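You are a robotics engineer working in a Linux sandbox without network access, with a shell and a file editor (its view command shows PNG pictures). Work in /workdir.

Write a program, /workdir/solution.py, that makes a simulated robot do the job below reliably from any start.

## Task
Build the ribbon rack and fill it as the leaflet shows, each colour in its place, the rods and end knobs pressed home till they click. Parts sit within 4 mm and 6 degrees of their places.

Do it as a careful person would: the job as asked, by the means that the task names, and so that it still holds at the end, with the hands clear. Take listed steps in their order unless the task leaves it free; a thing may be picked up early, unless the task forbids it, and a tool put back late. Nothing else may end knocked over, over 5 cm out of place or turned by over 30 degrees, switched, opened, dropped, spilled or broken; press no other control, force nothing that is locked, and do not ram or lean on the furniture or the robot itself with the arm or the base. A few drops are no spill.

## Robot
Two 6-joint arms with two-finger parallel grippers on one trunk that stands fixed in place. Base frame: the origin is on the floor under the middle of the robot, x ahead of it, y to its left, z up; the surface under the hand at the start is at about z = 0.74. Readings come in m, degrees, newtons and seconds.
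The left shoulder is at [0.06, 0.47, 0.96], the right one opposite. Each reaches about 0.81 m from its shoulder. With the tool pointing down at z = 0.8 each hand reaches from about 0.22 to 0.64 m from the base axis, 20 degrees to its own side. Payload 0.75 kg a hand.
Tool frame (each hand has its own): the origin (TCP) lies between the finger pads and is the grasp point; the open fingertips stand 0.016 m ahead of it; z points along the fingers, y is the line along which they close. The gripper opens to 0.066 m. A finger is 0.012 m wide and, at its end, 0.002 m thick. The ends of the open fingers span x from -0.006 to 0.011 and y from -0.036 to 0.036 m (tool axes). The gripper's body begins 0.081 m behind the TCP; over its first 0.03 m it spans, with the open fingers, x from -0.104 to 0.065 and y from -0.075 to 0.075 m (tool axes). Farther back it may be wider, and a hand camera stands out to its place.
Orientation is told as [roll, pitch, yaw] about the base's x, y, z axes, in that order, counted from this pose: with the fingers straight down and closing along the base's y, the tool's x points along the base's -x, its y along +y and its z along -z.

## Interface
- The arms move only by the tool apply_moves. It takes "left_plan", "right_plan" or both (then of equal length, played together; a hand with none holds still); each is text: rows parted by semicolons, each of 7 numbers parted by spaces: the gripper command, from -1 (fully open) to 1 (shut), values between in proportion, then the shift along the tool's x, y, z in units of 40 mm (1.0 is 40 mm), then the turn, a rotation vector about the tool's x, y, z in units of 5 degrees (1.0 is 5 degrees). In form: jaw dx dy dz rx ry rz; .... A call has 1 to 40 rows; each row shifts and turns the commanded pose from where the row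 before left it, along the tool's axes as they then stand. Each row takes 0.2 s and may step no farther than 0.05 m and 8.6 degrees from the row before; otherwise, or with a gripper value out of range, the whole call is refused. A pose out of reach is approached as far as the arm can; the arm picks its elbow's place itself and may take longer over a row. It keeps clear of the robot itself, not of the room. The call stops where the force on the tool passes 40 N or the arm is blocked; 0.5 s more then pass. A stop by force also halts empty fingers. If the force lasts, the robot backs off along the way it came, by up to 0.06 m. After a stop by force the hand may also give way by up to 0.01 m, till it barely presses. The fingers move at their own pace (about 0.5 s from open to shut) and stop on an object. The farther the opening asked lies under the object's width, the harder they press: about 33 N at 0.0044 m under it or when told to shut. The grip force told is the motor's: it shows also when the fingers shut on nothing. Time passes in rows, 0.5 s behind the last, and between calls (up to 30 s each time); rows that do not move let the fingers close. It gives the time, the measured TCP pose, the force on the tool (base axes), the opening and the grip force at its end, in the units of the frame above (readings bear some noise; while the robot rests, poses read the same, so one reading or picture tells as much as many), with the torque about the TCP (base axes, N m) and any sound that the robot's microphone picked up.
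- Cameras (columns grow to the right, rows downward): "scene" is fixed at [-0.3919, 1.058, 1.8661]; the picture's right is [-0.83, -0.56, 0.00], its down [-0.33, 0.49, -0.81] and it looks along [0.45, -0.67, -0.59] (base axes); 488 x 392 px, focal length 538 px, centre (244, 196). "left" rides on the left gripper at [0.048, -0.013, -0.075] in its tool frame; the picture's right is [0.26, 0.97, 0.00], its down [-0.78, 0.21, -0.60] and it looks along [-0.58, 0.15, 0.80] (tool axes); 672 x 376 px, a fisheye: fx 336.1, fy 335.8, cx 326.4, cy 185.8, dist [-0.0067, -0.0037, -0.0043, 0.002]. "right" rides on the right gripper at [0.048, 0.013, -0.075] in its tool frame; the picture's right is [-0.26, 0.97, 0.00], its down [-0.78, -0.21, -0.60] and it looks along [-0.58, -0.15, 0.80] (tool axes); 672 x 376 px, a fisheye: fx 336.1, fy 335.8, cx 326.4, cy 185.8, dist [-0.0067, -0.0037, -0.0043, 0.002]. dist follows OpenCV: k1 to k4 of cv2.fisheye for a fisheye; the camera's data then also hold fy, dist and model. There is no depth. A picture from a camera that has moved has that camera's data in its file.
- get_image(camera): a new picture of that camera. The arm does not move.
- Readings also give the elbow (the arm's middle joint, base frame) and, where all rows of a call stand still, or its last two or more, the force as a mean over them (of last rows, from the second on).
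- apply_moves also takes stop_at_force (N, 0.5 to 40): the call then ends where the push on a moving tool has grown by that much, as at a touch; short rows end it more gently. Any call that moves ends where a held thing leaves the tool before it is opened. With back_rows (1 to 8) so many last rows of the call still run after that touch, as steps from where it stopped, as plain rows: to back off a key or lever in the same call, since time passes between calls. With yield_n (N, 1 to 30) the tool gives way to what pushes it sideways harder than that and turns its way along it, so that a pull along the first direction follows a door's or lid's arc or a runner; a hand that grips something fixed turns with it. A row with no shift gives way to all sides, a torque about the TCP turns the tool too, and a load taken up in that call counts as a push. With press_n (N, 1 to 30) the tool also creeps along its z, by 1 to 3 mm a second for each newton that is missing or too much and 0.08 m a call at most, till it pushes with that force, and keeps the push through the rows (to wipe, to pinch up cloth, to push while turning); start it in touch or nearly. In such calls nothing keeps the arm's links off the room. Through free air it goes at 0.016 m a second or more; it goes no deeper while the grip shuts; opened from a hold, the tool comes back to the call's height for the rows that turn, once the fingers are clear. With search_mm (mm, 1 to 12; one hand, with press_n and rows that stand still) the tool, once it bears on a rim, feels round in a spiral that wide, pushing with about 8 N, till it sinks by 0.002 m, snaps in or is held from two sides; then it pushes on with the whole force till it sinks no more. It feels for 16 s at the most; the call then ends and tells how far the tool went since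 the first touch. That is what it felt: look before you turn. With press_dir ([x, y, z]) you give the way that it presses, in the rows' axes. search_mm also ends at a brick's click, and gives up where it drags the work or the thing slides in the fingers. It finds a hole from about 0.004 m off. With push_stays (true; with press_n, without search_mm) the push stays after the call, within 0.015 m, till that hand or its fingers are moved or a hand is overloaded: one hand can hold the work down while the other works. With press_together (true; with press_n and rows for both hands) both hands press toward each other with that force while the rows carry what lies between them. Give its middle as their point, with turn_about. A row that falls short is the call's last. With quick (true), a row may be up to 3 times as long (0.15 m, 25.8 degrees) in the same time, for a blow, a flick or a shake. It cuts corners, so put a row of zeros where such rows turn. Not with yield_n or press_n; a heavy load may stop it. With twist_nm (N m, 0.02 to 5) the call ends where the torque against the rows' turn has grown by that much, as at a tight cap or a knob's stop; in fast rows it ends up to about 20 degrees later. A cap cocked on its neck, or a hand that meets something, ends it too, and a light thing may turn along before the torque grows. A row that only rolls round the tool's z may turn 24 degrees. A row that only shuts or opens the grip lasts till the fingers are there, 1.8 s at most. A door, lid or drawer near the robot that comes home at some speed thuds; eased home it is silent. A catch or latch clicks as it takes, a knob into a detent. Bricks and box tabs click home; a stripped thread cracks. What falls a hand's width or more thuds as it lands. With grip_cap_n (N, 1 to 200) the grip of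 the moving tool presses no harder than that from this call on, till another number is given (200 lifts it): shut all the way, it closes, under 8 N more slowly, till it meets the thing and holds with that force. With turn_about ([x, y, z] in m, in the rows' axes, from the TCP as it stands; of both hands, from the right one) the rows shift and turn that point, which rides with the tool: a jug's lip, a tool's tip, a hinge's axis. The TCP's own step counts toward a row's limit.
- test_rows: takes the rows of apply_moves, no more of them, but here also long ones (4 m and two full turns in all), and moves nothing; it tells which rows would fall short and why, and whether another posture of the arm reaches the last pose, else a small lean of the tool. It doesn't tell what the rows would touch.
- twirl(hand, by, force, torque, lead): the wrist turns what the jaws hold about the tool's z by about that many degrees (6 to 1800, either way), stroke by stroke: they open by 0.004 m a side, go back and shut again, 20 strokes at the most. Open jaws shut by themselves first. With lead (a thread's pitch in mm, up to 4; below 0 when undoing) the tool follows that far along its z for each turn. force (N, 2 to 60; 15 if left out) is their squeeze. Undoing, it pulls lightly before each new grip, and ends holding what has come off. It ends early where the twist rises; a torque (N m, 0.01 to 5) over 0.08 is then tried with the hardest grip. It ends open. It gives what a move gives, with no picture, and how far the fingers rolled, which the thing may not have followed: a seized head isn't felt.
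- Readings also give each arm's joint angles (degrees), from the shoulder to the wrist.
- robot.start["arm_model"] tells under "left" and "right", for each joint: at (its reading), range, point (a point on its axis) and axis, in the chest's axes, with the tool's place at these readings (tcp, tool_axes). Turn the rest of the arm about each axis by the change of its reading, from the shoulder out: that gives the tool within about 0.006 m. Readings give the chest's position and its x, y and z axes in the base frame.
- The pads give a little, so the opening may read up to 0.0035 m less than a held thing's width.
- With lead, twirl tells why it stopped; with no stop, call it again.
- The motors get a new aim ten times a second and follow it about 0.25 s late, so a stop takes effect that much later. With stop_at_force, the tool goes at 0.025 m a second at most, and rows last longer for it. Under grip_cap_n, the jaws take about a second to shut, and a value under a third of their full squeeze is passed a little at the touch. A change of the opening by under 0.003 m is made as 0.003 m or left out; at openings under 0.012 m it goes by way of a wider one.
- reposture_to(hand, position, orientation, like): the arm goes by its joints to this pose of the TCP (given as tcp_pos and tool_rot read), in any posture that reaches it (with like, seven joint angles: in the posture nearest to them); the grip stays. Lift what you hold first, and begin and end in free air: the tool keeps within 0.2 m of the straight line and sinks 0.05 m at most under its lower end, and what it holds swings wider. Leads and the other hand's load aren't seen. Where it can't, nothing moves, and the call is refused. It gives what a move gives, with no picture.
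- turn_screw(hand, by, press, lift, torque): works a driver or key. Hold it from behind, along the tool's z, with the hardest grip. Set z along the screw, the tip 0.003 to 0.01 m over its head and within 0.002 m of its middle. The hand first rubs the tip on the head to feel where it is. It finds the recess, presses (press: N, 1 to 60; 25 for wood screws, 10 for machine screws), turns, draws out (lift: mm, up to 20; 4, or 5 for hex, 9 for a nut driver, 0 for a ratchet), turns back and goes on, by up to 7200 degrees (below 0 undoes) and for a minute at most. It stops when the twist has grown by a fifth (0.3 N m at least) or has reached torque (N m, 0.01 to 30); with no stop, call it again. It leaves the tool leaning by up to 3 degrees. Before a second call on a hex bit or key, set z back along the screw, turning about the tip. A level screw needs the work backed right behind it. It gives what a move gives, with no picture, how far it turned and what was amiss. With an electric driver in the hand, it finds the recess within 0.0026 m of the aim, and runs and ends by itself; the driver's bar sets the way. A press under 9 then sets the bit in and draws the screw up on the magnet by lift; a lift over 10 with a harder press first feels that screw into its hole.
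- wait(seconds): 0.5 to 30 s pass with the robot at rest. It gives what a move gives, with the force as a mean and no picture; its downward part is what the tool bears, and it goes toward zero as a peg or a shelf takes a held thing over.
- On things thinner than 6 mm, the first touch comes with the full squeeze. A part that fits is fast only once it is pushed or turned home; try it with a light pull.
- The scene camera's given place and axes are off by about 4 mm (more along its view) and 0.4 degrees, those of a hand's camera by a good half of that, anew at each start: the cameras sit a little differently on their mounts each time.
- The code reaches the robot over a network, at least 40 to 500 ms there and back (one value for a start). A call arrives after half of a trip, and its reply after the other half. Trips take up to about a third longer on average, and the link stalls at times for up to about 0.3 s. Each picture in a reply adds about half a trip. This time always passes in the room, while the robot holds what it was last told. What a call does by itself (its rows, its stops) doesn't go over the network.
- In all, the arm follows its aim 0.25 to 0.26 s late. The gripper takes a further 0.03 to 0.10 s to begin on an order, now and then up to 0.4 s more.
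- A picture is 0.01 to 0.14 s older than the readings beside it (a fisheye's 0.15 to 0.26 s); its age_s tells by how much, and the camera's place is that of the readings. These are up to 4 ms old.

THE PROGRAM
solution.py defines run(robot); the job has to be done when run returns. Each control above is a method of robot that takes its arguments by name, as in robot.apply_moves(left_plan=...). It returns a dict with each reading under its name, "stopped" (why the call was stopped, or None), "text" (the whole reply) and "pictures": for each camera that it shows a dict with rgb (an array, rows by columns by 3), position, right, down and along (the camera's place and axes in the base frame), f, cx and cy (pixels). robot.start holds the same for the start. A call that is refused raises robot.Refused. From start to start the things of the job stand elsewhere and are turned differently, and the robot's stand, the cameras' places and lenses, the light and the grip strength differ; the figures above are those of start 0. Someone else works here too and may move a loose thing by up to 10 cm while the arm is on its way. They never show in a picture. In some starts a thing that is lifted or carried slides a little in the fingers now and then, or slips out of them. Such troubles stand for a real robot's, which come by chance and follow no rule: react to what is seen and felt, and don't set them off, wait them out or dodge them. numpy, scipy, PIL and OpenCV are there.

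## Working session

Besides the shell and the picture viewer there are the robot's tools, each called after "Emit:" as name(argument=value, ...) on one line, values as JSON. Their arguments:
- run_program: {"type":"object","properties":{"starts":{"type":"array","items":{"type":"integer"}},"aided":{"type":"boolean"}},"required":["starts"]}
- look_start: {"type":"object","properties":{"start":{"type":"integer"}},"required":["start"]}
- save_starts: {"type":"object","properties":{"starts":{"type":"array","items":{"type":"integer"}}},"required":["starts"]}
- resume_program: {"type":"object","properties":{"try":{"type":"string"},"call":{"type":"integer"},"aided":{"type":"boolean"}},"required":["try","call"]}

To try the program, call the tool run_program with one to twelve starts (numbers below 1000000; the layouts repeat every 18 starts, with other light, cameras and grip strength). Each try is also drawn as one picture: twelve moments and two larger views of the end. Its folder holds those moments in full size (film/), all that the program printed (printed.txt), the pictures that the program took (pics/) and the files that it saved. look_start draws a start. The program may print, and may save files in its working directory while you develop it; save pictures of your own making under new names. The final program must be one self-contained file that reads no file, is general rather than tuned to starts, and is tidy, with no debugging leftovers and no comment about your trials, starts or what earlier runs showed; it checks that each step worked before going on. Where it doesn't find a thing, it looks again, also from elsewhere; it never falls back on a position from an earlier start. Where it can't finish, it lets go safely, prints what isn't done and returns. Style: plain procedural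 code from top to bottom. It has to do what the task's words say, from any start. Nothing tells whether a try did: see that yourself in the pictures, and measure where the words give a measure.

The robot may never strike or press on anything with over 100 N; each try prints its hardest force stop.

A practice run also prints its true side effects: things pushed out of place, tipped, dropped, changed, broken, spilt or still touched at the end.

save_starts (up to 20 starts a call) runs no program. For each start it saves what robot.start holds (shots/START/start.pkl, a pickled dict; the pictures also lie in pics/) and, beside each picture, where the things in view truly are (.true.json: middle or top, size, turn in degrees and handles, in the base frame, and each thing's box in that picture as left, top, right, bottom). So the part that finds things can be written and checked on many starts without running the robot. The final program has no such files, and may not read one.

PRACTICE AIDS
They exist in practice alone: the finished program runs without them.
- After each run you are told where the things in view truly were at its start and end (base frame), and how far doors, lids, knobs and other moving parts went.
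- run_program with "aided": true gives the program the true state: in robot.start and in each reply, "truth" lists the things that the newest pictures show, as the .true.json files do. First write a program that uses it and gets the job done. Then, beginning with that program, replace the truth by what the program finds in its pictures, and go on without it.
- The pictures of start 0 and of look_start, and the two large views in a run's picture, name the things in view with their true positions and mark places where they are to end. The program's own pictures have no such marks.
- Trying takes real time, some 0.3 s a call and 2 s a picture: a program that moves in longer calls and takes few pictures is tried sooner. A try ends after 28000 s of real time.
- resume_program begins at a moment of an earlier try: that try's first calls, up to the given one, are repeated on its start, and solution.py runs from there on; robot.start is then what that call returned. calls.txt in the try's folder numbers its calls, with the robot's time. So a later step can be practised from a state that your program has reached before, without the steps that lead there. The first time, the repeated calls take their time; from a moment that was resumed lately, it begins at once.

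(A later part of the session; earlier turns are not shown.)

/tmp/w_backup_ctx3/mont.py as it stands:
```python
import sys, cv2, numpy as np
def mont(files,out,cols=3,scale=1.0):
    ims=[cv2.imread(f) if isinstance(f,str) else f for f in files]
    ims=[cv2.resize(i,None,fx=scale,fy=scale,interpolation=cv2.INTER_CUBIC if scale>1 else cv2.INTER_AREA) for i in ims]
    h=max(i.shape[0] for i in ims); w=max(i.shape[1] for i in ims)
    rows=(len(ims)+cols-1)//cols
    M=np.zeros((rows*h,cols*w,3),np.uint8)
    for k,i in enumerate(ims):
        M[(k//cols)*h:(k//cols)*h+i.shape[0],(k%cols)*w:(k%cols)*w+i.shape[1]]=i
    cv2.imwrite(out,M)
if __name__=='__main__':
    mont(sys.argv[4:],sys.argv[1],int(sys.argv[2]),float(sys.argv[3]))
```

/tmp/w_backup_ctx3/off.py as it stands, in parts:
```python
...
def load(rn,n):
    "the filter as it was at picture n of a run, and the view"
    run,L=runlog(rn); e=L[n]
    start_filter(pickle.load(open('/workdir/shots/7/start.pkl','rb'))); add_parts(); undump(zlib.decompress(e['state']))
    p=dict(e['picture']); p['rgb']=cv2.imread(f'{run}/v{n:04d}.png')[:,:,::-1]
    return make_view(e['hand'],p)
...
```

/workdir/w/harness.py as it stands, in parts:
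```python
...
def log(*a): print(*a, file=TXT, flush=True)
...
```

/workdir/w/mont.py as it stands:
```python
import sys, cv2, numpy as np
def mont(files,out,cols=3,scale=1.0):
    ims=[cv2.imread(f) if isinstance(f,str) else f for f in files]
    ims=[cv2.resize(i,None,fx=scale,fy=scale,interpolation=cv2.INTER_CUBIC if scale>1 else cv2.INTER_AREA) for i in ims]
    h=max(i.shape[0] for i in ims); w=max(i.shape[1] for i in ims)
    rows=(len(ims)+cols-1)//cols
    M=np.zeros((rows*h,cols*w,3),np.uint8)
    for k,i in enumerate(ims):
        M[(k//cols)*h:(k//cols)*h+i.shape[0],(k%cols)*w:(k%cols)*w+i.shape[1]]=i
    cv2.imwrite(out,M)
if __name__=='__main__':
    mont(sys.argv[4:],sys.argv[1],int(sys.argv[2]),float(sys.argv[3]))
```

```bash
cd /workdir/w; cat p9_main.py harness.py build.py x11.py off.py sh.py
```

```text
# ---------------------------------------------------------------- picking parts up

places = {}      # for each part, in the leaflet's order: what it goes on, its pose there, the way in, how many mm it goes in


def list_places():
    places.clear()
    places["upright"] = "base", shift(SLOT_X, SLOT_Y, 0.5), -Z, TENON
    for rod, (x, z) in zip(RODS, ROD_HOLES):
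        places[rod] = "upright", shift(x, -UPRIGHT_HALF, z), Y, PEG
    for rod, end, colours in zip(RODS, ROD_ENDS, LEAFLET):
        for k, colour in enumerate(colours):
            name = next(name for name in SPOOLS if things[name]["shape"]["colour"] == colour and name not in places)
            face = COLLAR + 2 + SPOOL_WIDTH * k
            places[name] = rod, shift(0, -face - SPOOL_WIDTH / 2, 0), Y, end - face
    for rod, end, knob in zip(RODS, ROD_ENDS, KNOBS):
        places[knob] = rod, shift(0, TIP - end - KNOB_HALF, 0), Y, TIP
    places["bar"] = "base", shift(BAR_X, BAR_Y, BAR_SHOULDER), -Z, BAR_FOOT - BAR_SHOULDER


def place_of(name, out=0, aside=(0, 0, 0)):
    """A part's place in the room, some mm out along its way in."""
    parent, seat, way, _ = places[name]
    return where(parent) @ seat @ shift(*(aside - way * out))


def short_by(name):
    """How many mm a part still has to go in."""
    return -(inverse(place_of(name)) @ where(name))[:3, 3] @ places[name][2] / MM


def aim_at(hand, name, out, aside=(0, 0, 0)):
    return place_of(name, out, aside) @ on(name, hand)


def check_hold(hand, name, also=()):
    """Looks how a part lies in the fingers."""
    unsettle(name, 1.5, 1.5)
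    view = look(hand, [name, *also])
    if not seen(view, name, 0.6, 8):
        raise Trouble(f"the {name} does not lie in the fingers as it did")
    return view


def let_go(hand, back=50):
    arms[hand]["weight"] = 0
    grip(hand, min(OPEN, arms[hand]["gap"] + 0.012), 2)
    move(hand, where(hand) @ shift(0, 0, -back), 15)


def close_in(hand, name, way, counted):
    """From before a grasp: looks, moves in, shuts the fingers and lets the part ride on the hand."""
    G, planned = way["grasp"], where(name)
    for back in (24, 0):
        unsettle(root(name), 1.5, 0.5)
        view = look(hand, [name])
        distance, angle = apart(planned, where(name))
        if not seen(view, name, 0.6, 8) or distance > 0.015 or angle > 15:
            raise Trouble(f"the {name} is not where it was")
        move(hand, where(name) @ G @ shift(0, 0, -back), 20 if back else 10)
    grip(hand, 0, 4)
    if abs(arms[hand]["gap"] - way["width"] + MM) > 3 * MM:
        grip(hand, way["opening"])
        move(hand, where(hand) @ shift(0, 0, -50), 15)
        raise Trouble(f"the {name} is not between the fingers")
    unsettle(root(name), 1.5, 0.5)
    off = to_twist(on(hand, name) @ G) * [1, 0, 1, 0, 1, 0]
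    A = adjoint(counted)
    put(name, hand, from_twist(off) @ inverse(counted), A @ spread([1, 0.15, 1], [0.4, 1.5, 0.4]) @ A.T)
    arms[hand]["weight"] = 2.5 * (name == "upright")


def fetch(name, hands):
    """Gets a part into one of these hands, held so that it can be put in its place. Gives that hand."""
    for hand, way, counted, meet in plan_carry(name, place_of(name), hands):
        other, before = OTHER[hand], way["grasp"] @ shift(0, 0, -65)
        log("step", hand, name, "merit", round(way["merit"], 2), "G", tw(way["grasp"]).round(), "q", joints_for(hand, (where(name) if meet is None else meet) @ way["grasp"]).round())
        if things[name]["parent"] == hand:
            put(name, hand, inverse(counted), adjoint(counted) @ spread(1, 1) @ adjoint(counted).T)
            continue
        if meet is None:
            if np.linalg.norm((where(other) - where(name))[:2, 3]) < 0.2:
                make_room(other)
            travel({hand: where(name) @ before}, {hand: way["opening"]})
            close_in(hand, name, way, counted)
            move(hand, raised(hand, where(hand), where(hand)[2, 3] + 0.04), 12)
        else:
            travel({hand: meet @ before}, {hand: way["opening"]})
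            travel({other: meet @ on(name, other)})
            check_hold(other, name)
            close_in(hand, name, way, counted)
            let_go(other)
    return hand if hand in hands else fetch(name, hands)


# ---------------------------------------------------------------- putting parts in

NUDGES = [(0, 0), (0, 0), (0, 1.5), (1.5, 0), (0, -1.5), (-1.5, 0)]


def look_at_rack(hand):
    view = look(hand, ["base"])
    if agreement(view["marks"], "base")[1] < 0.65:
        raise Trouble("the rack is not where it was")
    return view


def brace_at(off):
    return where("upright") @ shift(0, off, 0) @ world["brace"]


def steady(name):
    """Sets the left hand's shut fingertips behind the upright, in line with a part's place."""
    present = world["brace"] if "brace" in world and apart(where("left"), brace_at(0))[0] < 0.01 else np.eye(4)
    parent, seat = places[name][:2]
    spot = (seat if parent == "upright" else places[parent][1])[:3, 3]
    world["brace"] = plan_brace(spot, aim_at("right", name, 0), present)
    log("   brace", tw(world["brace"]).round())
    if not np.allclose(present, world["brace"]):
        travel({"left": brace_at(30)}, {"left": 0})
        for off in (7, 1):
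            unsettle("base", 1.5, 0.5)
            look_at_rack("left")
            move("left", brace_at(off), 10, free=off > 1)


def watch(hand, name, both=True):
    """Looks at a held part and at the rack, with one hand or both."""
    unsettle("base", 1, 0.3)
    if name != "upright":
        loosen("upright", spread([0.3, 0.3, 0.1], [0.4, 0.1, 0.2]))
    if both:
        unsettle(name, 1, 1)
        look(OTHER[hand], ["base"] + [name] * (places[name][0] == "base"))
    if agreement(check_hold(hand, name, ["base"])["marks"], "base")[1] < 0.65:
        raise Trouble("the rack is not where it was")


def line_up(hand, name, out, aside):
    for _ in range(4):
        move(hand, aim_at(hand, name, out, aside), 10)
        watch(hand, name, name not in SPOOLS)
        distance, angle = apart(where(hand), aim_at(hand, name, out, aside))
        if distance < 3.5 * MM and angle < 2.5:
            return
    raise Trouble(f"the {name} does not line up with its place")


def enter(hand, name):
    """Brings a held part past the rim at which it could catch. Gives the nudge with which it went in."""
    _, _, way, depth = places[name]
    rim = depth - TIP * (name in SPOOLS)
    for u, v in NUDGES:
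        aside = u * X + v * np.cross(X, way)
        line_up(hand, name, depth + 7, aside)
        move(hand, aim_at(hand, name, rim - 8, aside), 3, free=False)
        if short_by(name) < rim - 4:
            watch(hand, name, places[name][0] == "base")
        log("   entered", name, round(rim - short_by(name), 1), tw(inverse(place_of(name)) @ where(name)).round(1))
        if short_by(name) < rim - 4:
            return aside
        back_out(hand, name)
    raise Trouble(f"the {name} catches at its place")


def back_out(hand, name):
    way = place_of(name)[:3, :3] @ places[name][2]
    move(hand, moved(where(hand), -way * (places[name][3] + 9 - short_by(name)) * MM), 5, free=False)


def press(name):
    """Presses a rod or a knob home, harder and harder, against the left hand."""
    axis = where("upright")[:3, 1]
    arms["left"]["push_at"], arms["right"]["push_at"] = np.array([0.004, 0, 0.0157]), np.array([0.0025, 0, 0.008])
    try:
        for force in range(6, 32, 4):
            if world["snapped"]:
                break
            arms["left"]["push"], arms["right"]["push"] = -axis * force, axis * force
            drive({"left": [brace_at(0)], "right": [aim_at("right", name, 0)]}, free=False)
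            log("   push", force, "short", round(short_by(name), 1))
    finally:
        arms["left"]["push"] = arms["right"]["push"] = np.zeros(3)
        drive({"left": [brace_at(1)], "right": [where("right")]}, free=False)
    if not world["snapped"]:
        raise Trouble(f"the {name} has not clicked")


def insert(name):
    """Takes a part to its place, puts it in and lets go."""
    parent, seat, _, depth = places[name]
    hand = fetch(name, HANDS if parent == "base" else ["right"])
    mark("held " + name)
    if parent == "base":
        tools = [aim_at(hand, name, out) for out in (0, depth + 35)]
        other = OTHER[hand]
        spot = apply(where("base"), seat[:3, 3] * [1, 1, 0])
        travel({other: plan_gaze(other, spot, 0.25, heading(where("base")) + 75 * SIDE[other], 55, tools)}, {other: OPEN})
        look_at_rack(other)
    else:
        steady(name)
    travel({hand: aim_at(hand, name, depth + 35)})
    watch(hand, name, parent == "base")
    world["snapped"] = False
    aside = enter(hand, name)
    if name in RODS + KNOBS:
        press(name)
    else:
        move(hand, aim_at(hand, name, -2.5 * (parent == "base"), aside), 8 if name in SPOOLS else 4, free=False)
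        log("   seated", name, tw(inverse(place_of(name)) @ where(name)).round(1))
        if short_by(name) > 3:
            back_out(hand, name)
            raise Trouble(f"the {name} stops short of its place")
    put(name, parent, seat @ shift(0, 0, -1.8 * (name in SPOOLS)), spread(0.4, 0.4) if name in RODS + KNOBS else spread(1, 1))
    let_go(hand)
    unsettle("base", 1.5, 0.5)
    view = look_at_rack(hand)
    log("   placed", name, "%d/%.2f" % support(view["marks"].get(name, NO_MARKS)), tw(inverse(place_of(name)) @ where(name)).round(1), "base", tw(where("base")).round(1))
    if not seen(view, name, 0.6, 8) or not in_place(name):
        raise Trouble(f"the {name} is not seen in its place")


def in_place(name):
    """Whether a part lies in its place, as far as is known."""
    T = inverse(place_of(name)) @ where(name)
    tilt = np.arccos(min(1, abs(T[1, 1]))) / DEG
    return not lost(name) and root(name) == "base" and np.linalg.norm(T[:3, 3]) < 4.5 * MM and tilt < 6


def install(name):
    for attempt in range(6):
        try:
            if attempt:
                for hand in HANDS:
                    make_room(hand)
                locate("base")
                if things[name]["parent"] not in HANDS:
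                    locate(name)
            if not in_place(name):
                insert(name)
            mark("done " + name)
            return
        except Trouble as trouble:
            print(f"{name}: {trouble}")
            log("TROUBLE", name, trouble)
    raise Trouble(f"the {name} would not go in")


# ---------------------------------------------------------------- dev harness
import pickle, time, traceback, base64, zlib
np.set_printoptions(precision=2, suppress=True, linewidth=200)
LOG, TXT = [], open('log.txt', 'w')
def log(*a): print(*a, file=TXT, flush=True)
def tw(T): return to_twist(T) * np.r_[[1e3] * 3, [1 / DEG] * 3]
def wtw(A, B):
    "B relative to A, in room axes"
    return np.r_[(B[:3, 3] - A[:3, 3]) * 1e3, rotation_vector(B[:3, :3] @ A[:3, :3].T) / DEG]
def sup(view): return ' '.join(f"{n.replace('finger','f').replace('spool ','s').replace(' ','').replace('left','').replace('right','')}:{c}/{s:.2f}" for n,m in view['marks'].items() for c,s in [support(m)] if 'finger' not in n or s<0.85)
def dump():
    return pickle.dumps(({n: {k: v for k, v in t.items() if k != 'shape'} | {'colour': t['shape'] and t['shape']['colour']} for n, t in things.items()}, arms, {k: v for k, v in world.items() if k not in ('robot', 'reply')}))
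def undump(b):
    T, A, W = pickle.loads(b)
    if 'stand' not in T:
        at = things['stand']['at']; ix = np.r_[:at.start, at.stop:len(world['cov'])]; C = np.zeros_like(world['cov']); C[np.ix_(ix, ix)] = W['cov']; W['cov'] = C
        for t in T.values():
            if t['at'].start >= at.start: t['at'] = slice(t['at'].start + 6, t['at'].stop + 6)
    for n, t in T.items():
        c = t.pop('colour'); things[n].update(t)
        if c: things[n]['shape']['colour'] = c
    for h in A: arms[h].update(A[h])
    world.update(W)
class Rec:
    def __init__(s, robot): s.robot = robot; s.start = robot.start; s.Refused = robot.Refused; s.n = CALL0; s.p = 0
    def __getattr__(s, name):
        def f(**kw):
            r = getattr(s.robot, name)(**kw); s.n += 1
            if name == 'get_image':
                p = dict(r['pictures'][kw['camera']]); cv2.imwrite(f'v{s.n:04d}.png', p.pop('rgb')[:, :, ::-1])
                LOG.append(dict(n=s.n, name=name, hand=kw['camera'], picture=p, truth=r.get('truth')))
            else:
                LOG.append(dict(n=s.n, name=name, kw=kw, reply={k: v for k, v in r.items() if k != 'pictures'}, aim={h: arms[h]['aim'] for h in HANDS}, ways={h: arms[h]['ways'] for h in HANDS}))
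                snd = [l for l in r['text'].split('\n') if 'sound' in l.lower() or 'hear' in l.lower()]
                if snd or r['stopped']: log('  #%d' % s.n, 'STOP' if r['stopped'] else '', r['stopped'] or '', *snd)
            return r
        return f
CALL0 = 0
_make_view, _follow, _drive, _try_poses = make_view, follow, drive, try_poses
def make_view(hand, picture):
    v = _make_view(hand, picture); v['log'] = LOG[-1]; v['log']['state'] = zlib.compress(dump(), 1) if KEEP else None; return v
KEEP = True
def follow(view, names):
    _follow(view, names); view['log']['marks'] = view['marks']; view['log']['names'] = list(names); log('  #%d' % view['log']['n'], view['hand'][0], 'see', sup(view))
def try_poses(view, name, candidates, cov):
    r = _try_poses(view, name, candidates, cov); view['log']['marks'] = view['marks']; log('  #%d' % view['log']['n'], view['hand'][0], 'see try', name, len(candidates), tw(where(name)).round(), sup(view)); return r
def drive(paths, *a, **k):
    _drive(paths, *a, **k); r = world['reply']
    for h, p in paths.items():
        log('  #%d' % world['robot'].n, h[0], 't%.0f' % r['clock'], 'n%d' % len(p), 'at', (where(h)[:3, 3] * 1e3).round(0), 'err', wtw(p[-1], where(h)).round(1) if p else '', 'F', r[h + '_wrist_force'], 'gap %.1f' % (r[h + '_finger_gap'] * 1e3), 'g', r[h + '_grip_force'])
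def mark(tag):
    n = world['robot'].n; log('==', tag, 'call', n); open(f'state{n}.pkl', 'wb').write(dump())
def run(robot):
    t = time.time(); robot = Rec(robot)
    try:
        start_arms(robot); add_parts()
        if STATE: undump(zlib.decompress(base64.b64decode(STATE))); take_reply(robot.start)
        main()
    except Exception:
        log(traceback.format_exc()); print(traceback.format_exc()[-600:])
    finally:
        mark('end'); pickle.dump(LOG, open('log.pkl', 'wb')); print('calls', robot.n, 'real %.0f' % (time.time() - t))
"""build.py EXP [RUN CALL]: dev build of solution.py"""
import sys,glob,base64,zlib
s=''.join(open(f).read() for f in sorted(glob.glob('/workdir/w/p[1-9]_*.py')))+open('/workdir/w/harness.py').read()
st='None'
if len(sys.argv)>2:
    run=glob.glob(f'/workdir/runs/{sys.argv[2]}*')[0]
    st=repr(base64.b64encode(zlib.compress(open(f'{run}/state{sys.argv[3]}.pkl','rb').read())))+f'\nCALL0 = {sys.argv[3]}'
s+=f'STATE = {st}\n'+open(f'/workdir/w/{sys.argv[1]}.py').read()
compile(s,'s','exec'); open('/workdir/solution.py','w').write(s)
def main():
    list_places()
    for name in list(places):
        if not in_place(name): install(name)
    for hand in HANDS: make_room(hand)
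import sys,pickle,time,os; os.environ['OPENBLAS_NUM_THREADS']='1'; sys.path.insert(0,'/workdir/w')
from mont import mont
import glob
exec(compile(''.join(open(f).read() for f in sorted(glob.glob('/workdir/w/p[1-9]_*.py'))),'core','exec'))
np.set_printoptions(precision=2,suppress=True,linewidth=170)
def overlay(view,sc=2,text=''):
    im=cv2.resize(np.clip(view['image'][:,:,::-1],0,255).astype(np.uint8),None,fx=sc,fy=sc,interpolation=cv2.INTER_CUBIC)
    for m in view['marks'].values():
        for u0,u1,k,g in m:
            cv2.circle(im,(int((u0+.5)*sc*8-4),int((u1+.5)*sc*8-4)),9,((0,255,0) if k!=1 else (255,255,0)) if g else ((0,0,255) if k!=1 else (255,0,255)),-1,cv2.LINE_AA,3)
    im=cv2.rotate(im,cv2.ROTATE_180); cv2.putText(im,text,(5,18),0,0.6,(0,255,255),1); return im
def sup(view): return ' '.join(f"{n.replace('finger','f').replace('spool ','s').replace(' ','')}:{c}/{s:.2f}" for n,m in view['marks'].items() for c,s in [support(m)])
class Geo:
    """collects edge residuals and solves for offsets of faces"""
    def __init__(s): s.rows=[]; s.cols={}
    def add(s,v,width=6):
        names=[n for n in v['marks'] if seen(v,n)]
        if not names: return
        e=visible_edges(v,names); eye=v['hand']+' eye'
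        off,sc=edge_candidates(v,e,names,np.full(len(e['kind']),float(width)))
        sl=edge_slopes(v,e,[on(eye,n) for n in names])[1][:,:3]*MM
        for i in range(len(sc)):
            n=names[e['thing'][i]]
            if 'finger' in n or sc[i,0]<0.3 or sc[i,1]>0.7*sc[i,0]: continue
            E=things[n]['shape']['edges']; p=e['local'][i]; d=np.linalg.norm(E[:,:3]-p,axis=1); k=d.argmin(); p=p/MM; kind=n.split()[0]; row={}
            def radial():
                if kind=='bar': c=np.array([0,np.sign(p[1])*50,p[2]])
                elif kind=='upright': c=min([np.array([x,p[1],z]) for x,z in ROD_HOLES],key=lambda c:np.linalg.norm(c-p))
                elif kind=='base': c=np.array([BAR_X,BAR_Y+np.sign(p[1]-BAR_Y)*BAR_LEGS,0])
                else: c=np.array([0,p[1],0])
                return c,unit(p-c),np.linalg.norm(p-c)
            if d[k]<1e-7: faces=[E[k,6:9],E[k,9:12]]
            else: faces=[None]
            for j,f in enumerate(faces):
                c,u,r=radial()
                if f is None or (j==1 and abs(abs(f@u)-1)<1e-4 and r<30 and (kind in('rod','knob','spool') or r<6)):
                    row[kind,'r',round(r,1)]=sl[i]@u
                    if kind in('upright','base'):
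                        for a in ((0,2) if kind=='upright' else (0,1)): row[kind,'hole%.0f,%.0f'%(c[0],c[1]),'xyz'[a]]=sl[i][a]
                else:
                    g=f*np.sign(f[abs(f).argmax()]); row[kind,str(g.round(1)+0),round(g@p,1)]=sl[i]@g
            s.rows.append((row,off[i,0]))
    def solve(s,only=None):
        keys=sorted({k for r,_ in s.rows for k in r},key=str); ix={k:i for i,k in enumerate(keys)}
        A=np.zeros((len(s.rows),len(keys))); b=np.array([o for _,o in s.rows])
        for i,(r,_) in enumerate(s.rows):
            for k,x in r.items(): A[i,ix[k]]=x
        x=np.zeros(len(keys))
        for c in (5,3,2,1,.6,.6):
            w=1/(1+((b-A@x)/c)**2)**2; H=A.T@(A*w[:,None])+np.eye(len(keys))*0.3; x=np.linalg.solve(H,A.T@(w*b))
        sd=np.sqrt(np.diag(np.linalg.inv(H))); last=None
        for k,d,e in zip(keys,x,sd):
            if e<0.6 and (not only or k[0] in only):
                if k[0]!=last: print('\n'+k[0],end=': '); last=k[0]
                print(k[1],k[2],'%+.2f'%d,end=' | ')
        print()
import zlib,types
def undump(b):
    T, A, W = pickle.loads(b)
    for n, t in T.items():
        c = t.pop('colour'); things[n].update(t)
        if c and things[n]['shape']: things[n]['shape']['colour'] = c
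    for h in A: arms[h].update(A[h])
    world.update(W)
_logs={}
def runlog(rn):
    run=glob.glob(f'/workdir/runs/{rn}*')[0]
    if run not in _logs: _logs[run]={e['n']:e for e in pickle.load(open(run+'/log.pkl','rb'))}
    return run,_logs[run]
def load(rn,n):
    "the filter as it was at picture n of a run, and the view"
    run,L=runlog(rn); e=L[n]
    start_filter(pickle.load(open('/workdir/shots/7/start.pkl','rb'))); add_parts(); undump(zlib.decompress(e['state']))
    p=dict(e['picture']); p['rgb']=cv2.imread(f'{run}/v{n:04d}.png')[:,:,::-1]
    return make_view(e['hand'],p)
def tw(T): return to_twist(T) * np.r_[[1e3] * 3, [1 / DEG] * 3]
"""sh.py RUN cols scale call.. : overlays of a run's pictures -> a.png"""
import sys,glob,pickle,cv2,numpy as np
from mont import mont
run=glob.glob(f'/workdir/runs/{sys.argv[1]}*')[0]; L={e['n']:e for e in pickle.load(open(run+'/log.pkl','rb'))}
sc=float(sys.argv[3]); ims=[]
for a in sys.argv[4:]:
    n=int(a.rstrip('p')); e=L[n]; im=cv2.resize(cv2.imread(f'{run}/v{n:04d}.png'),None,fx=sc,fy=sc,interpolation=cv2.INTER_CUBIC)
    if not a.endswith('p'):
      for m in e.get('marks',{}).values():
        for u0,u1,k,g in m: cv2.circle(im,(int((u0+.5)*sc*8-4),int((u1+.5)*sc*8-4)),8,((0,255,0) if k!=1 else (255,255,0)) if g else ((0,0,255) if k!=1 else (255,0,255)),-1,cv2.LINE_AA,3)
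    if e['hand']!='scene': im=cv2.rotate(im,cv2.ROTATE_180)
    cv2.putText(im,f"{n} {e['hand']}",(5,18),0,0.6,(0,255,255),1); ims.append(im)
mont(ims,'/workdir/w/a.png',int(sys.argv[2]),1)
```

```bash
cd /workdir; ls runs/019_start7 | grep -v "^v0" | head -40; awk '/== done knob 2/,/== held knob 3/' runs/019_start7/log.txt | cut -c1-250 | head -30; echo; awk '/== done knob 3/,/== end/' runs/019_start7/log.txt | cut -c1-200 | head -50
```

```text
calls.txt
film
film.png
log.pkl
log.txt
pics
printed.txt
solution.py
state427.pkl
state442.pkl
state449.pkl
state459.pkl
state466.pkl
state476.pkl
state493.pkl
state519.pkl
state536.pkl
state565.pkl
state596.pkl
state614.pkl
state621.pkl
state628.pkl
state651.pkl
state674.pkl
state697.pkl
state712.pkl
state714.pkl
== done knob 2 call 565
step left knob 3 merit 0.46 G [ -0.   3.  10. 107. 107. -34.] q [  33.   35.  107.   61.   34. -111.]
  #566 l t858 n7 at [395. 171. 823.] err [ 0.6 -0.8 -0.4 -0.  -0.  -0. ] F [3.6, -1.6, -2.6] gap 42.2 g 0.1
  #567 l see mat:103/1.00 base:63/1.00 bar:47/0.91 up:90/0.99 knob3:54/0.81
  #568 l t860 n3 at [394. 149. 790.] err [ 1.  -0.1  0.   0.2 -0.3 -0. ] F [-4.0, 3.0, 2.6] gap 42.2 g 0.1
  #569 l see mat:71/1.00 base:36/1.00 bar:64/0.84 up:64/1.00 knob3:58/0.59
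TROUBLE knob 3 the knob 3 is not where it was
  #570 l t864 n11 at [ 301.  361. 1030.] err [ 0.7  0.5  0.4 -0.  -0.1  0.1] F [3.9, -2.2, 1.1] gap 42.2 g 0.1
  #571 r t869 n12 at [ 300. -360. 1031.] err [-0.4  0.3  0.7  0.3 -0.2  0.3] F [3.6, 2.7, 0.3] gap 36.6 g 0.0
  #572 r t871 n5 at [ 325. -205. 1012.] err [-1.  -1.  -0.  -0.1 -0.2 -0.1] F [-4.4, -3.9, -1.5] gap 65.9 g 0.0
  #573 r see mat:17/0.94 tray:85/1.00 base:98/0.82 up:43/1.00 knob1:22/0.95 knob2:20/0.85 s1:18/0.94 s2:11/1.00 s3:17/0.88 s4:18/0.94 s5:18/0.89 s6:6/0.83 s7:17/0.94 s8:25/1.00 s9:18/0.94 s10:23/0.96 s11:9/1.00 s12:39/0.82
  #574 r t873 n2 at [ 325. -157.  971.] err [-0.5 -0.5  0.6 -0.2 -0.1  0.3] F [-2.9, -5.1, -0.5] gap 65.9 g 0.2
  #575 r see mat:6/1.00 tray:82/1.00 base:101/0.96 bar:10/1.00 up:55/0.96 rod3:13/0.62 knob1:24/0.96 knob2:26/0.92 s1:17/1.00 s2:19/1.00 s3:19/0.95 s4:18/1.00 s5:19/1.00 s6:3/0.33 s7:17/1.00 s8:27/1.00 s9:17/1.00 s10:27/0.96 s11:7/1.00 s12:39/0.85
  #576 l t875 n5 at [312. 213. 937.] err [ 0.1 -0.4 -0.3 -0.2  0.1  0.1] F [-4.0, 4.2, -0.8] gap 65.9 g 0.1
  #577 l see mat:119/0.99 base:53/0.47 bar:84/0.98 up:60/0.95 knob3:30/0.70 s3:11/1.00 s4:4/1.00 s5:10/0.90 s7:9/0.89 s10:4/1.00 s12:11/1.00
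  #578 l t878 n5 at [378. 187. 856.] err [ 0.7  0.6  0.8 -0.1 -0.1  0.2] F [-3.7, 3.0, 0.1] gap 65.9 g 0.0
  #579 l see mat:123/0.99 tray:17/1.00 base:97/0.65 bar:40/1.00 up:77/0.79 knob3:42/0.93 s2:17/0.53 s8:20/0.90 s9:19/0.53 s11:13/0.85
step left knob 3 merit 0.45 G [ -0.   3.  10. 107. 107. -34.] q [  33.   35.  107.   61.   34. -111.]
  #580 l t882 n5 at [395. 172. 824.] err [ 0.8 -0.   0.7  0.1 -0.   0.1] F [1.2, -0.7, 2.4] gap 42.2 g 0.2
  #581 l see mat:104/0.99 base:63/1.00 bar:44/0.93 up:90/1.00 knob3:54/0.76
  #582 l t884 n3 at [393. 148. 790.] err [ 0.  -0.4  0.4 -0.1  0.2 -0. ] F [-3.4, 3.4, 1.9] gap 42.2 g 0.1
  #583 l see mat:73/0.99 base:36/1.00 bar:66/0.94 up:65/1.00 knob3:58/0.69
  #584 l t886 n3 at [392. 135. 770.] err [ 0.2  0.2  0.5 -0.2  0.2 -0. ] F [-3.8, 3.1, 3.2] gap 42.2 g 0.0
  #585 l t888 n0 at [393. 134. 770.] err  F [-3.5, 2.7, 3.1] gap 24.8 g 33.6
  #586 l t890 n4 at [393. 134. 810.] err [-0.  -0.1 -0.3  0.1 -0.1 -0.2] F [-1.5, 0.5, -3.2] gap 24.8 g 32.9
step right knob 3 merit 0.71 G [ -8.  -8.   3. -92.  47. -16.] q [  46.   24.   75.   31.   56. -109.]
  #587 r t894 n16 at [ 390.  -46. 1052.] err [ 1.1 -0.1  0.6  0.1 -0.1 -0. ] F [-4.8, -3.2, -1.8] gap 41.8 g 0.0
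  #588 l t896 n8 at [394.   8. 997.] err [ 1.  -0.5  0.1  0.  -0.2  0. ] F [-0.2, 0.4, -3.7] gap 24.8 g 33.6
  #589 l see tray:46/0.96 base:24/0.58 up:78/0.91 knob2:6/0.00 knob3:40/0.75 s1:10/1.00 s3:18/1.00 s4:11/1.00 s5:19/0.95 s7:18/0.94 s10:20/0.90 s12:22/1.00
  #590 r see mat:32/1.00 bar:28/0.93 knob3:31/0.87

== done knob 3 call 614
step right bar merit 0.37 G [  -0.  -53.    8. -104.  104.   38.] q [ 62.  57.  59.  33.  31. -49.]
  #615 r t936 n21 at [324. 104. 839.] err [ 0.2  0.1 -0.3  0.1  0.1  0.1] F [0.7, 1.2, 2.3] gap 30.0 g 0.1
  #616 r see mat:63/1.00 bar:69/0.99
  #617 r t938 n3 at [324. 129. 809.] err [ 0.2  0.2  1.1  0.1 -0.   0.1] F [-3.6, -7.3, 1.3] gap 30.0 g 0.0
  #618 r see mat:59/1.00 bar:80/0.96
  #619 r t940 n3 at [324. 146. 789.] err [-0.4  0.2 -0.4  0.1  0.1  0.1] F [-4.0, -8.5, 1.6] gap 30.0 g 0.1
  #620 r t942 n0 at [324. 146. 789.] err  F [-3.9, -7.9, 1.5] gap 12.9 g 32.7
  #621 r t944 n4 at [325. 146. 830.] err [ 0.2 -0.   0.5  0.  -0.1 -0.3] F [0.0, 0.5, -2.9] gap 12.9 g 33.5
== held bar call 621
  #622 STOP stopped in row 15 (left hand): the arm was blocked (arm near the other arm); the commanded pose is now the measured one
TROUBLE bar a move was stopped: stopped in row 15 (left hand): the arm was blocked (arm near the other arm); the commanded pose is now the measured one
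  #623 l t951 n12 at [ 302.  357. 1028.] err [ 1.7 -2.6 -2.1 -1.3 -0.2  0. ] F [2.3, -0.6, 3.0] gap 65.9 g 0.1
  #624 r t955 n15 at [ 297. -359. 1024.] err [-2.5  1.2 -6.1 -1.7  0.6 -0.1] F [3.7, 2.6, 1.2] gap 12.9 g 33.5
  #625 l t958 n9 at [ 351.   41. 1008.] err [ 0.9 -1.  -3.3  0.4  0.4 -0. ] F [-5.6, 7.7, -3.2] gap 65.9 g 0.0
  #626 l see mat:44/1.00 tray:52/1.00 base:121/0.91 up:117/0.97 knob2:7/0.86 knob3:9/0.67 s1:6/1.00 s2:14/0.93 s3:19/1.00 s4:15/1.00 s5:19/1.00 s6:20/1.00 s7:18/0.94 s8:9/0.67 s9:11/0.18 s10:19/0.79 s
  #627 l t960 n2 at [396.  31. 972.] err [-0.8 -0.9  1.4 -0.3  0.2  0.1] F [-5.5, 7.0, -2.6] gap 65.9 g 0.0
  #628 l see mat:19/1.00 tray:67/1.00 base:134/0.95 up:91/0.99 knob2:7/0.43 knob3:7/0.71 s1:8/1.00 s2:11/0.91 s3:19/1.00 s4:15/1.00 s5:21/0.90 s6:15/1.00 s7:20/1.00 s8:11/0.82 s9:10/0.20 s10:22/0.82 s
step right bar merit 1 G [  -0.  -53.    8. -104.  104.   38.] q [ 27. -24. 121.  -3.  74.   7.]
== held bar call 628
  #629 l t963 n4 at [295.  66. 897.] err [-0.1  0.7  0.3  0.1 -0.2 -0. ] F [4.3, -4.6, -0.9] gap 65.9 g 0.0
  #630 l see mat:47/0.96 tray:74/0.97 base:150/0.92 bar:59/0.88 up:72/0.99 s2:23/0.78 s3:11/1.00 s4:18/1.00 s5:17/0.94 s6:21/1.00 s8:24/0.92 s9:24/0.46 s10:21/0.95 s11:24/1.00
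  #631 r t968 n12 at [ 330. -155.  834.] err [ -1.9  -4.2 -11.1  -1.7   1.   -0.2] F [1.0, 0.1, 1.8] gap 12.9 g 33.1
  #632 l see mat:48/0.96 tray:60/0.98 base:145/0.88 bar:67/0.88 up:72/0.96 knob3:6/0.50 s2:21/0.86 s3:11/1.00 s4:18/1.00 s5:17/0.88 s6:21/1.00 s8:19/0.95 s9:19/0.42 s10:21/1.00 s11:24/0.96
  #633 r see base:67/0.99 bar:53/0.64 up:33/1.00 knob1:27/0.89 s6:10/0.80 s8:39/0.97 s11:13/1.00
  #634 r t972 n3 at [ 331. -155.  808.] err [-1.6 -3.9 -5.3 -0.9  0.8 -0.2] F [-1.0, -2.3, 8.7] gap 12.9 g 33.3
  #635 l see mat:48/0.94 tray:54/1.00 base:145/0.81 bar:68/0.84 up:72/1.00 knob3:6/0.33 s2:23/0.78 s3:11/1.00 s4:18/0.94 s5:17/0.82 s6:21/1.00 s8:24/0.88 s9:24/0.38 s10:21/0.95 s11:24/1.00
  #636 r see base:50/0.98 bar:55/0.62 up:31/1.00 s2:15/1.00 s6:14/0.79 s8:30/1.00 s11:21/0.95
  #637 r t975 n1 at [ 332. -154.  808.] err [-0.9 -3.9 -6.4 -0.7  0.4 -0.4] F [-0.4, -1.9, 0.3] gap 12.9 g 33.1
  #638 l see mat:48/0.96 tray:54/0.98 base:142/0.84 bar:65/0.91 up:72/0.99 s2:23/0.78 s3:11/1.00 s4:18/1.00 s5:17/0.94 s6:21/1.00 s8:24/0.88 s9:24/0.42 s10:21/0.95 s11:24/1.00
  #639 r see base:52/0.90 bar:55/0.69 up:31/1.00 knob1:6/1.00 s2:16/0.94 s6:14/0.64 s8:28/1.00 s11:23/0.91
  #640 r t978 n1 at [ 332. -151.  810.] err [-0.8 -2.  -6.2 -0.6  0.4 -0. ] F [1.3, 0.4, -1.3] gap 12.9 g 33.4
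  #641 l see mat:47/1.00 tray:55/0.96 base:141/0.86 bar:66/0.91 up:72/0.99 s2:23/0.74 s3:10/1.00 s4:17/1.00 s5:17/0.94 s6:21/1.00 s8:24/0.88 s9:24/0.38 s10:21/0.95 s11:24/0.96
  #642 r see base:56/0.95 bar:56/0.68 up:33/1.00 knob1:10/1.00 s2:14/1.00 s6:14/0.71 s8:32/1.00 s11:22/0.95
  #643 r t980 n1 at [ 331. -152.  811.] err [-2.1 -2.3 -5.7 -0.6  0.6 -0.1] F [0.0, -0.5, -1.9] gap 12.9 g 33.0
  #644 l see mat:47/0.94 tray:54/0.98 base:141/0.84 bar:66/0.88 up:72/1.00 s2:23/0.74 s3:10/1.00 s4:17/1.00 s5:17/0.88 s6:21/1.00 s8:24/0.88 s9:24/0.54 s10:21/0.95 s11:23/1.00
  #645 r see base:54/0.96 bar:54/0.76 up:31/1.00 knob1:10/1.00 s2:12/1.00 s6:14/0.64 s8:32/0.97 s11:22/0.95
TROUBLE bar the bar does not line up with its place
  #646 l t985 n9 at [ 299.  360. 1029.] err [-0.9  0.  -0.8 -0.  -0.  -0.1] F [4.5, -2.2, 1.3] gap 65.9 g 0.1
  #647 r t989 n12 at [ 298. -359. 1028.] err [-2.1  1.2 -2.  -1.   0.5 -0.1] F [0.3, 0.9, -4.1] gap 12.9 g 32.9
  #648 l t992 n9 at [ 350.   41. 1011.] err [ 0.8  0.1 -0.4  0.   0.1  0.1] F [-5.0, 7.2, -3.7] gap 65.9 g 0.1
  #649 l see mat:44/1.00 tray:52/1.00 base:121/0.88 up:115/0.97 knob2:7/1.00 knob3:9/0.78 s1:6/1.00 s2:16/0.69 s3:19/1.00 s4:12/1.00 s5:19/1.00 s6:20/1.00 s7:18/0.94 s8:8/0.75 s9:11/0.18 s10:18/0.89 s
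  #650 l t994 n3 at [397.  31. 971.] err [ 0.9 -1.  -0.2  0.2 -0.2  0.3] F [-5.7, 8.0, -1.7] gap 65.9 g 0.1
  #651 l see mat:18/1.00 tray:67/1.00 base:132/0.95 up:92/1.00 knob2:7/0.43 knob3:7/0.57 s1:10/1.00 s2:11/0.82 s3:19/1.00 s4:13/1.00 s5:23/0.91 s6:14/1.00 s7:20/0.90 s8:10/0.90 s9:9/0.22 s10:22/0.86 s
step right bar merit 1 G [   1.  -51.    7. -102.  102.   45.] q [ 26. -24. 120.  -2.  75.   7.]
== held bar call 651
  #652 l t997 n4 at [295.  65. 896.] err [ 0.3 -0.1 -0.6  0.   0.1 -0.1] F [3.8, -5.0, -1.1] gap 65.9 g 0.0
  #653 l see mat:48/0.92 tray:74/1.00 base:150/0.85 bar:58/0.93 up:71/0.97 s2:23/0.78 s3:10/1.00 s4:17/1.00 s5:17/0.88 s6:21/1.00 s8:24/0.92 s9:24/0.46 s10:21/1.00 s11:23/1.00
  #654 r t1002 n12 at [ 330. -153.  837.] err [-2.2 -2.1 -6.7 -0.9  0.6 -0.2] F [1.8, 0.4, 1.6] gap 12.9 g 33.4
  #655 l see mat:48/0.90 tray:58/0.97 base:146/0.86 bar:72/0.76 up:71/1.00 s2:17/0.94 s3:10/1.00 s4:17/1.00 s5:17/0.82 s6:21/1.00 s8:16/0.88 s9:17/0.41 s10:21/1.00 s11:24/0.88
```

View /workdir/runs/019_start7/film.png

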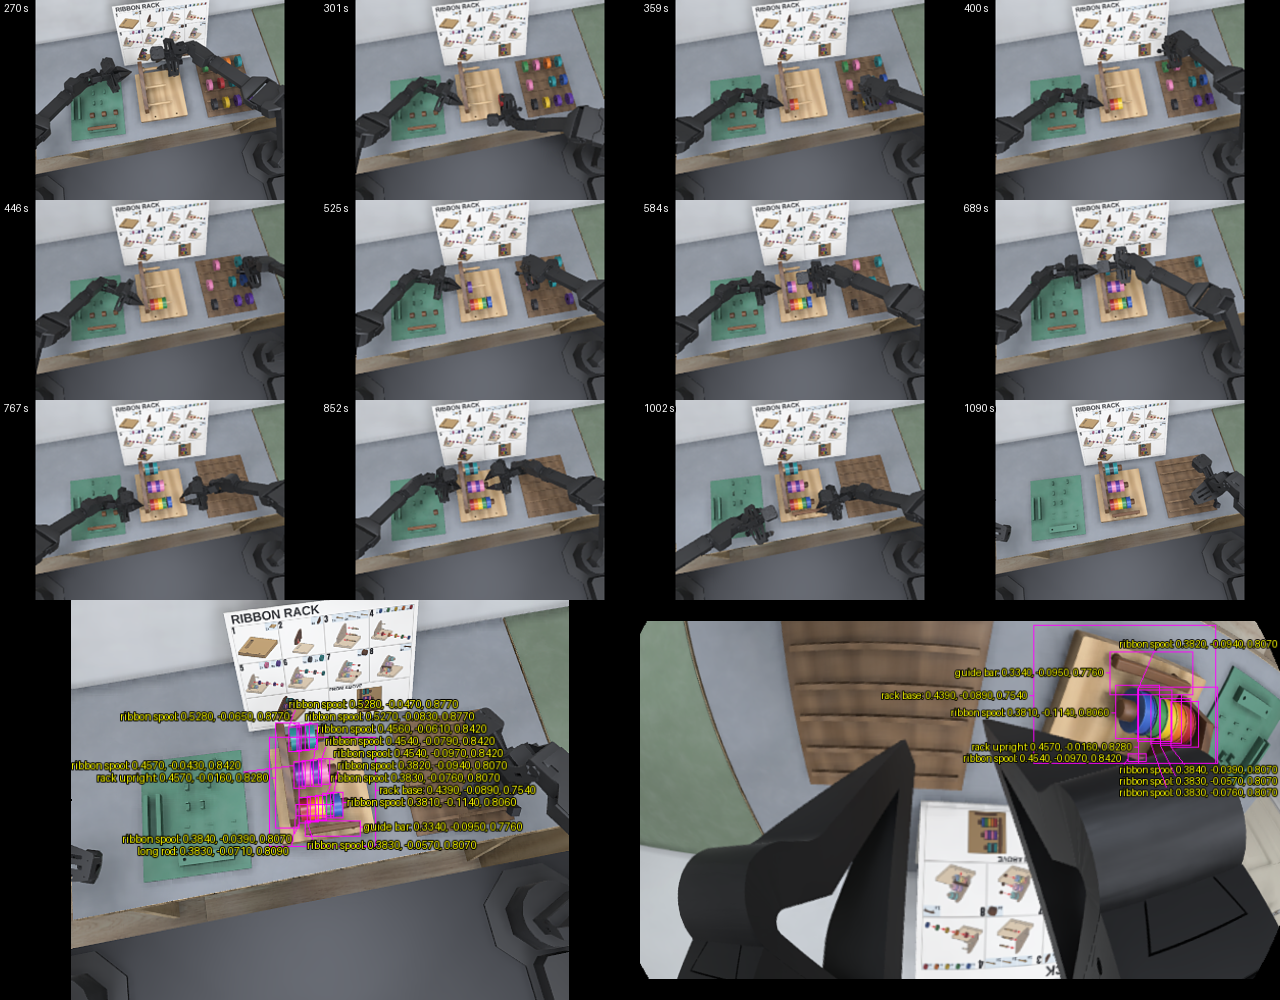

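```bash
cd /workdir/w; python3 sh.py 019 2 1 569 633 632 645; awk '/== held bar call 697/,/== end/' ../runs/019_start7/log.txt | cut -c1-200; cat ../runs/019_start7/printed.txt | head -20
```

```text
== held bar call 697
  #698 l t1065 n4 at [295.  66. 897.] err [ 0.6  0.8  1.   0.3  0.1 -0.1] F [4.0, -5.6, -0.6] gap 65.9 g 0.2
  #699 l see mat:47/1.00 tray:74/1.00 base:150/0.86 bar:57/0.93 up:72/1.00 s2:23/0.78 s3:11/1.00 s4:16/1.00 s5:17/0.94 s6:21/1.00 s8:24/0.92 s9:24/0.54 s10:21/1.00 s11:23/1.00
  #700 r t1070 n12 at [ 331. -151.  842.] err [-2.1 -1.2 -2.1 -0.3  0.3  0.3] F [1.3, 0.4, 2.7] gap 12.9 g 33.0
  #701 l see mat:48/0.90 tray:59/1.00 base:147/0.86 bar:72/0.81 up:72/0.99 s2:18/0.83 s3:10/1.00 s4:16/1.00 s5:17/1.00 s6:21/1.00 s8:15/0.93 s9:16/0.50 s10:21/0.95 s11:23/0.91
  #702 r see base:50/1.00 bar:51/0.67 up:26/0.96 knob1:42/0.71 s8:57/0.89 s9:4/0.50 s10:11/0.91
  #703 r t1073 n3 at [ 332. -153.  813.] err [-0.5 -1.4 -2.2 -0.3  0.1 -0.1] F [0.2, 1.8, 1.8] gap 12.9 g 32.9
  #704 l see mat:48/0.92 tray:55/0.98 base:145/0.90 bar:68/0.82 up:72/0.96 s2:23/0.74 s3:10/1.00 s4:16/0.94 s5:17/0.94 s6:21/1.00 s8:24/0.92 s9:24/0.50 s10:21/0.90 s11:23/1.00
  #705 r see base:59/0.97 bar:51/0.65 up:29/1.00 knob1:9/1.00 s2:17/1.00 s6:15/0.40 s8:32/1.00 s11:24/0.92
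  #706 r t1077 n5 at [ 334. -153.  799.] err [ 0.8 -1.3 -1.2 -0.1  0.  -0.3] F [-1.0, -2.4, 2.3] gap 12.9 g 32.9
  #707 l see mat:48/0.94 tray:53/1.00 base:138/0.87 bar:57/0.93 up:72/0.99 s2:23/0.70 s3:10/1.00 s4:16/1.00 s5:17/1.00 s6:21/1.00 s8:24/0.92 s9:24/0.46 s10:21/1.00 s11:23/1.00
  #708 r see base:64/0.92 bar:36/0.81 up:32/1.00 s2:26/0.81 s6:17/0.53 s8:10/0.90 s9:19/1.00 s11:31/0.87
   entered bar 9.3 [ 1.2  0.5  0.7 -0.3 -0.1 -0.4]
  #709 r t1079 n1 at [ 334. -153.  797.] err [ 0.7 -0.4  2.3  0.2 -0.2 -0.1] F [-1.7, -3.5, 8.4] gap 12.9 g 33.0
   seated bar [ 0.9 -0.4 -0.   0.2 -0.2 -0.1]
  #710 r t1081 n0 at [ 333. -153.  795.] err  F [1.3, -0.1, 0.5] gap 24.8 g 0.1
  #711 r t1082 n4 at [ 335. -189.  825.] err [-1.1 -0.9 -4.2 -0.3  0.1 -0. ] F [3.7, 2.0, -4.2] gap 24.8 g 0.1
  #712 r see mat:10/1.00 base:94/0.84 bar:66/0.85 up:55/0.78 s2:17/0.71 s6:19/0.21 s8:48/0.96 s9:33/0.94 s11:18/0.89
   placed bar 66/0.85 [ 0.3  0.3 -0.5 -0.8 -0.4  0.1] base [438.3 -91.5 768.1  -0.1  -0.1  -1.9]
== done bar call 712
  #713 l t1086 n9 at [ 301.  360. 1030.] err [ 0.6  0.4 -0.  -0.  -0.3 -0. ] F [4.1, -3.1, 1.3] gap 65.9 g 0.1
  #714 r t1090 n12 at [ 299. -360. 1031.] err [-1.2  0.5  1.   0.2 -0.1  0.5] F [0.2, 0.6, -2.6] gap 24.8 g 0.1
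== end call 714
knob 3: the knob 3 is not where it was
bar: a move was stopped: stopped in row 15 (left hand): the arm was blocked (arm near the other arm); the commanded pose is now the measured one
bar: the bar does not line up with its place
bar: the bar does not line up with its place
bar: the bar does not line up with its place
calls 714 real 548
```

View /workdir/w/a.png

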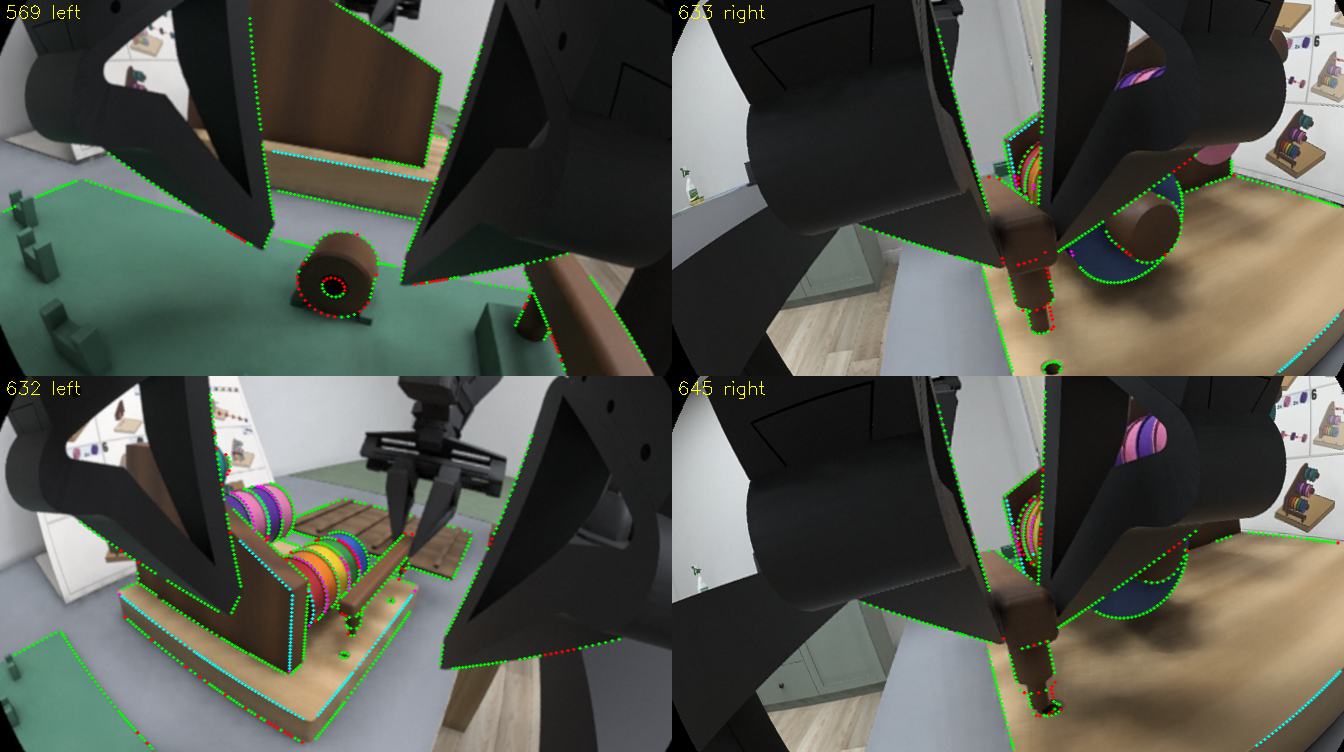

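```bash
cd /workdir/w; cat > z.py <<'E'
"""z.py RUN scale call:x,y,w,h[:gain] .. : zoomed crops (coordinates in the rotated picture) -> a.png"""
import sys,glob,pickle,cv2,numpy as np
from mont import mont
run=glob.glob(f'/workdir/runs/{sys.argv[1]}*')[0]; L={e['n']:e for e in pickle.load(open(run+'/log.pkl','rb'))}
sc=float(sys.argv[2]); ims=[]
for a in sys.argv[3:]:
    p=a.split(':'); n=int(p[0]); x,y,w,h=map(int,p[1].split(',')); g=float(p[2]) if len(p)>2 else 1
    im=cv2.resize(np.clip(cv2.imread(f'{run}/v{n:04d}.png')*g,0,255).astype(np.uint8),None,fx=sc,fy=sc,interpolation=cv2.INTER_CUBIC)
    for m in L[n].get('marks',{}).values():
        for u0,u1,k,gd in m[:,:4]: cv2.circle(im,(int((u0+.5)*sc*8-4),int((u1+.5)*sc*8-4)),12,((0,255,0) if k!=1 else (255,255,0)) if gd else ((0,0,255) if k!=1 else (255,0,255)),-1,cv2.LINE_AA,3)
    im=cv2.rotate(im,cv2.ROTATE_180)[int(y*sc):int((y+h)*sc),int(x*sc):int((x+w)*sc)]; ims.append(np.ascontiguousarray(im))
mont(ims,'/workdir/w/a.png',min(len(ims),3),1)
E
python3 z.py 019 3 569:270,215,140,160:2.0 633:270,200,140,160:1.6 645:270,200,140,160:1.6
```

```text
(no output)
```

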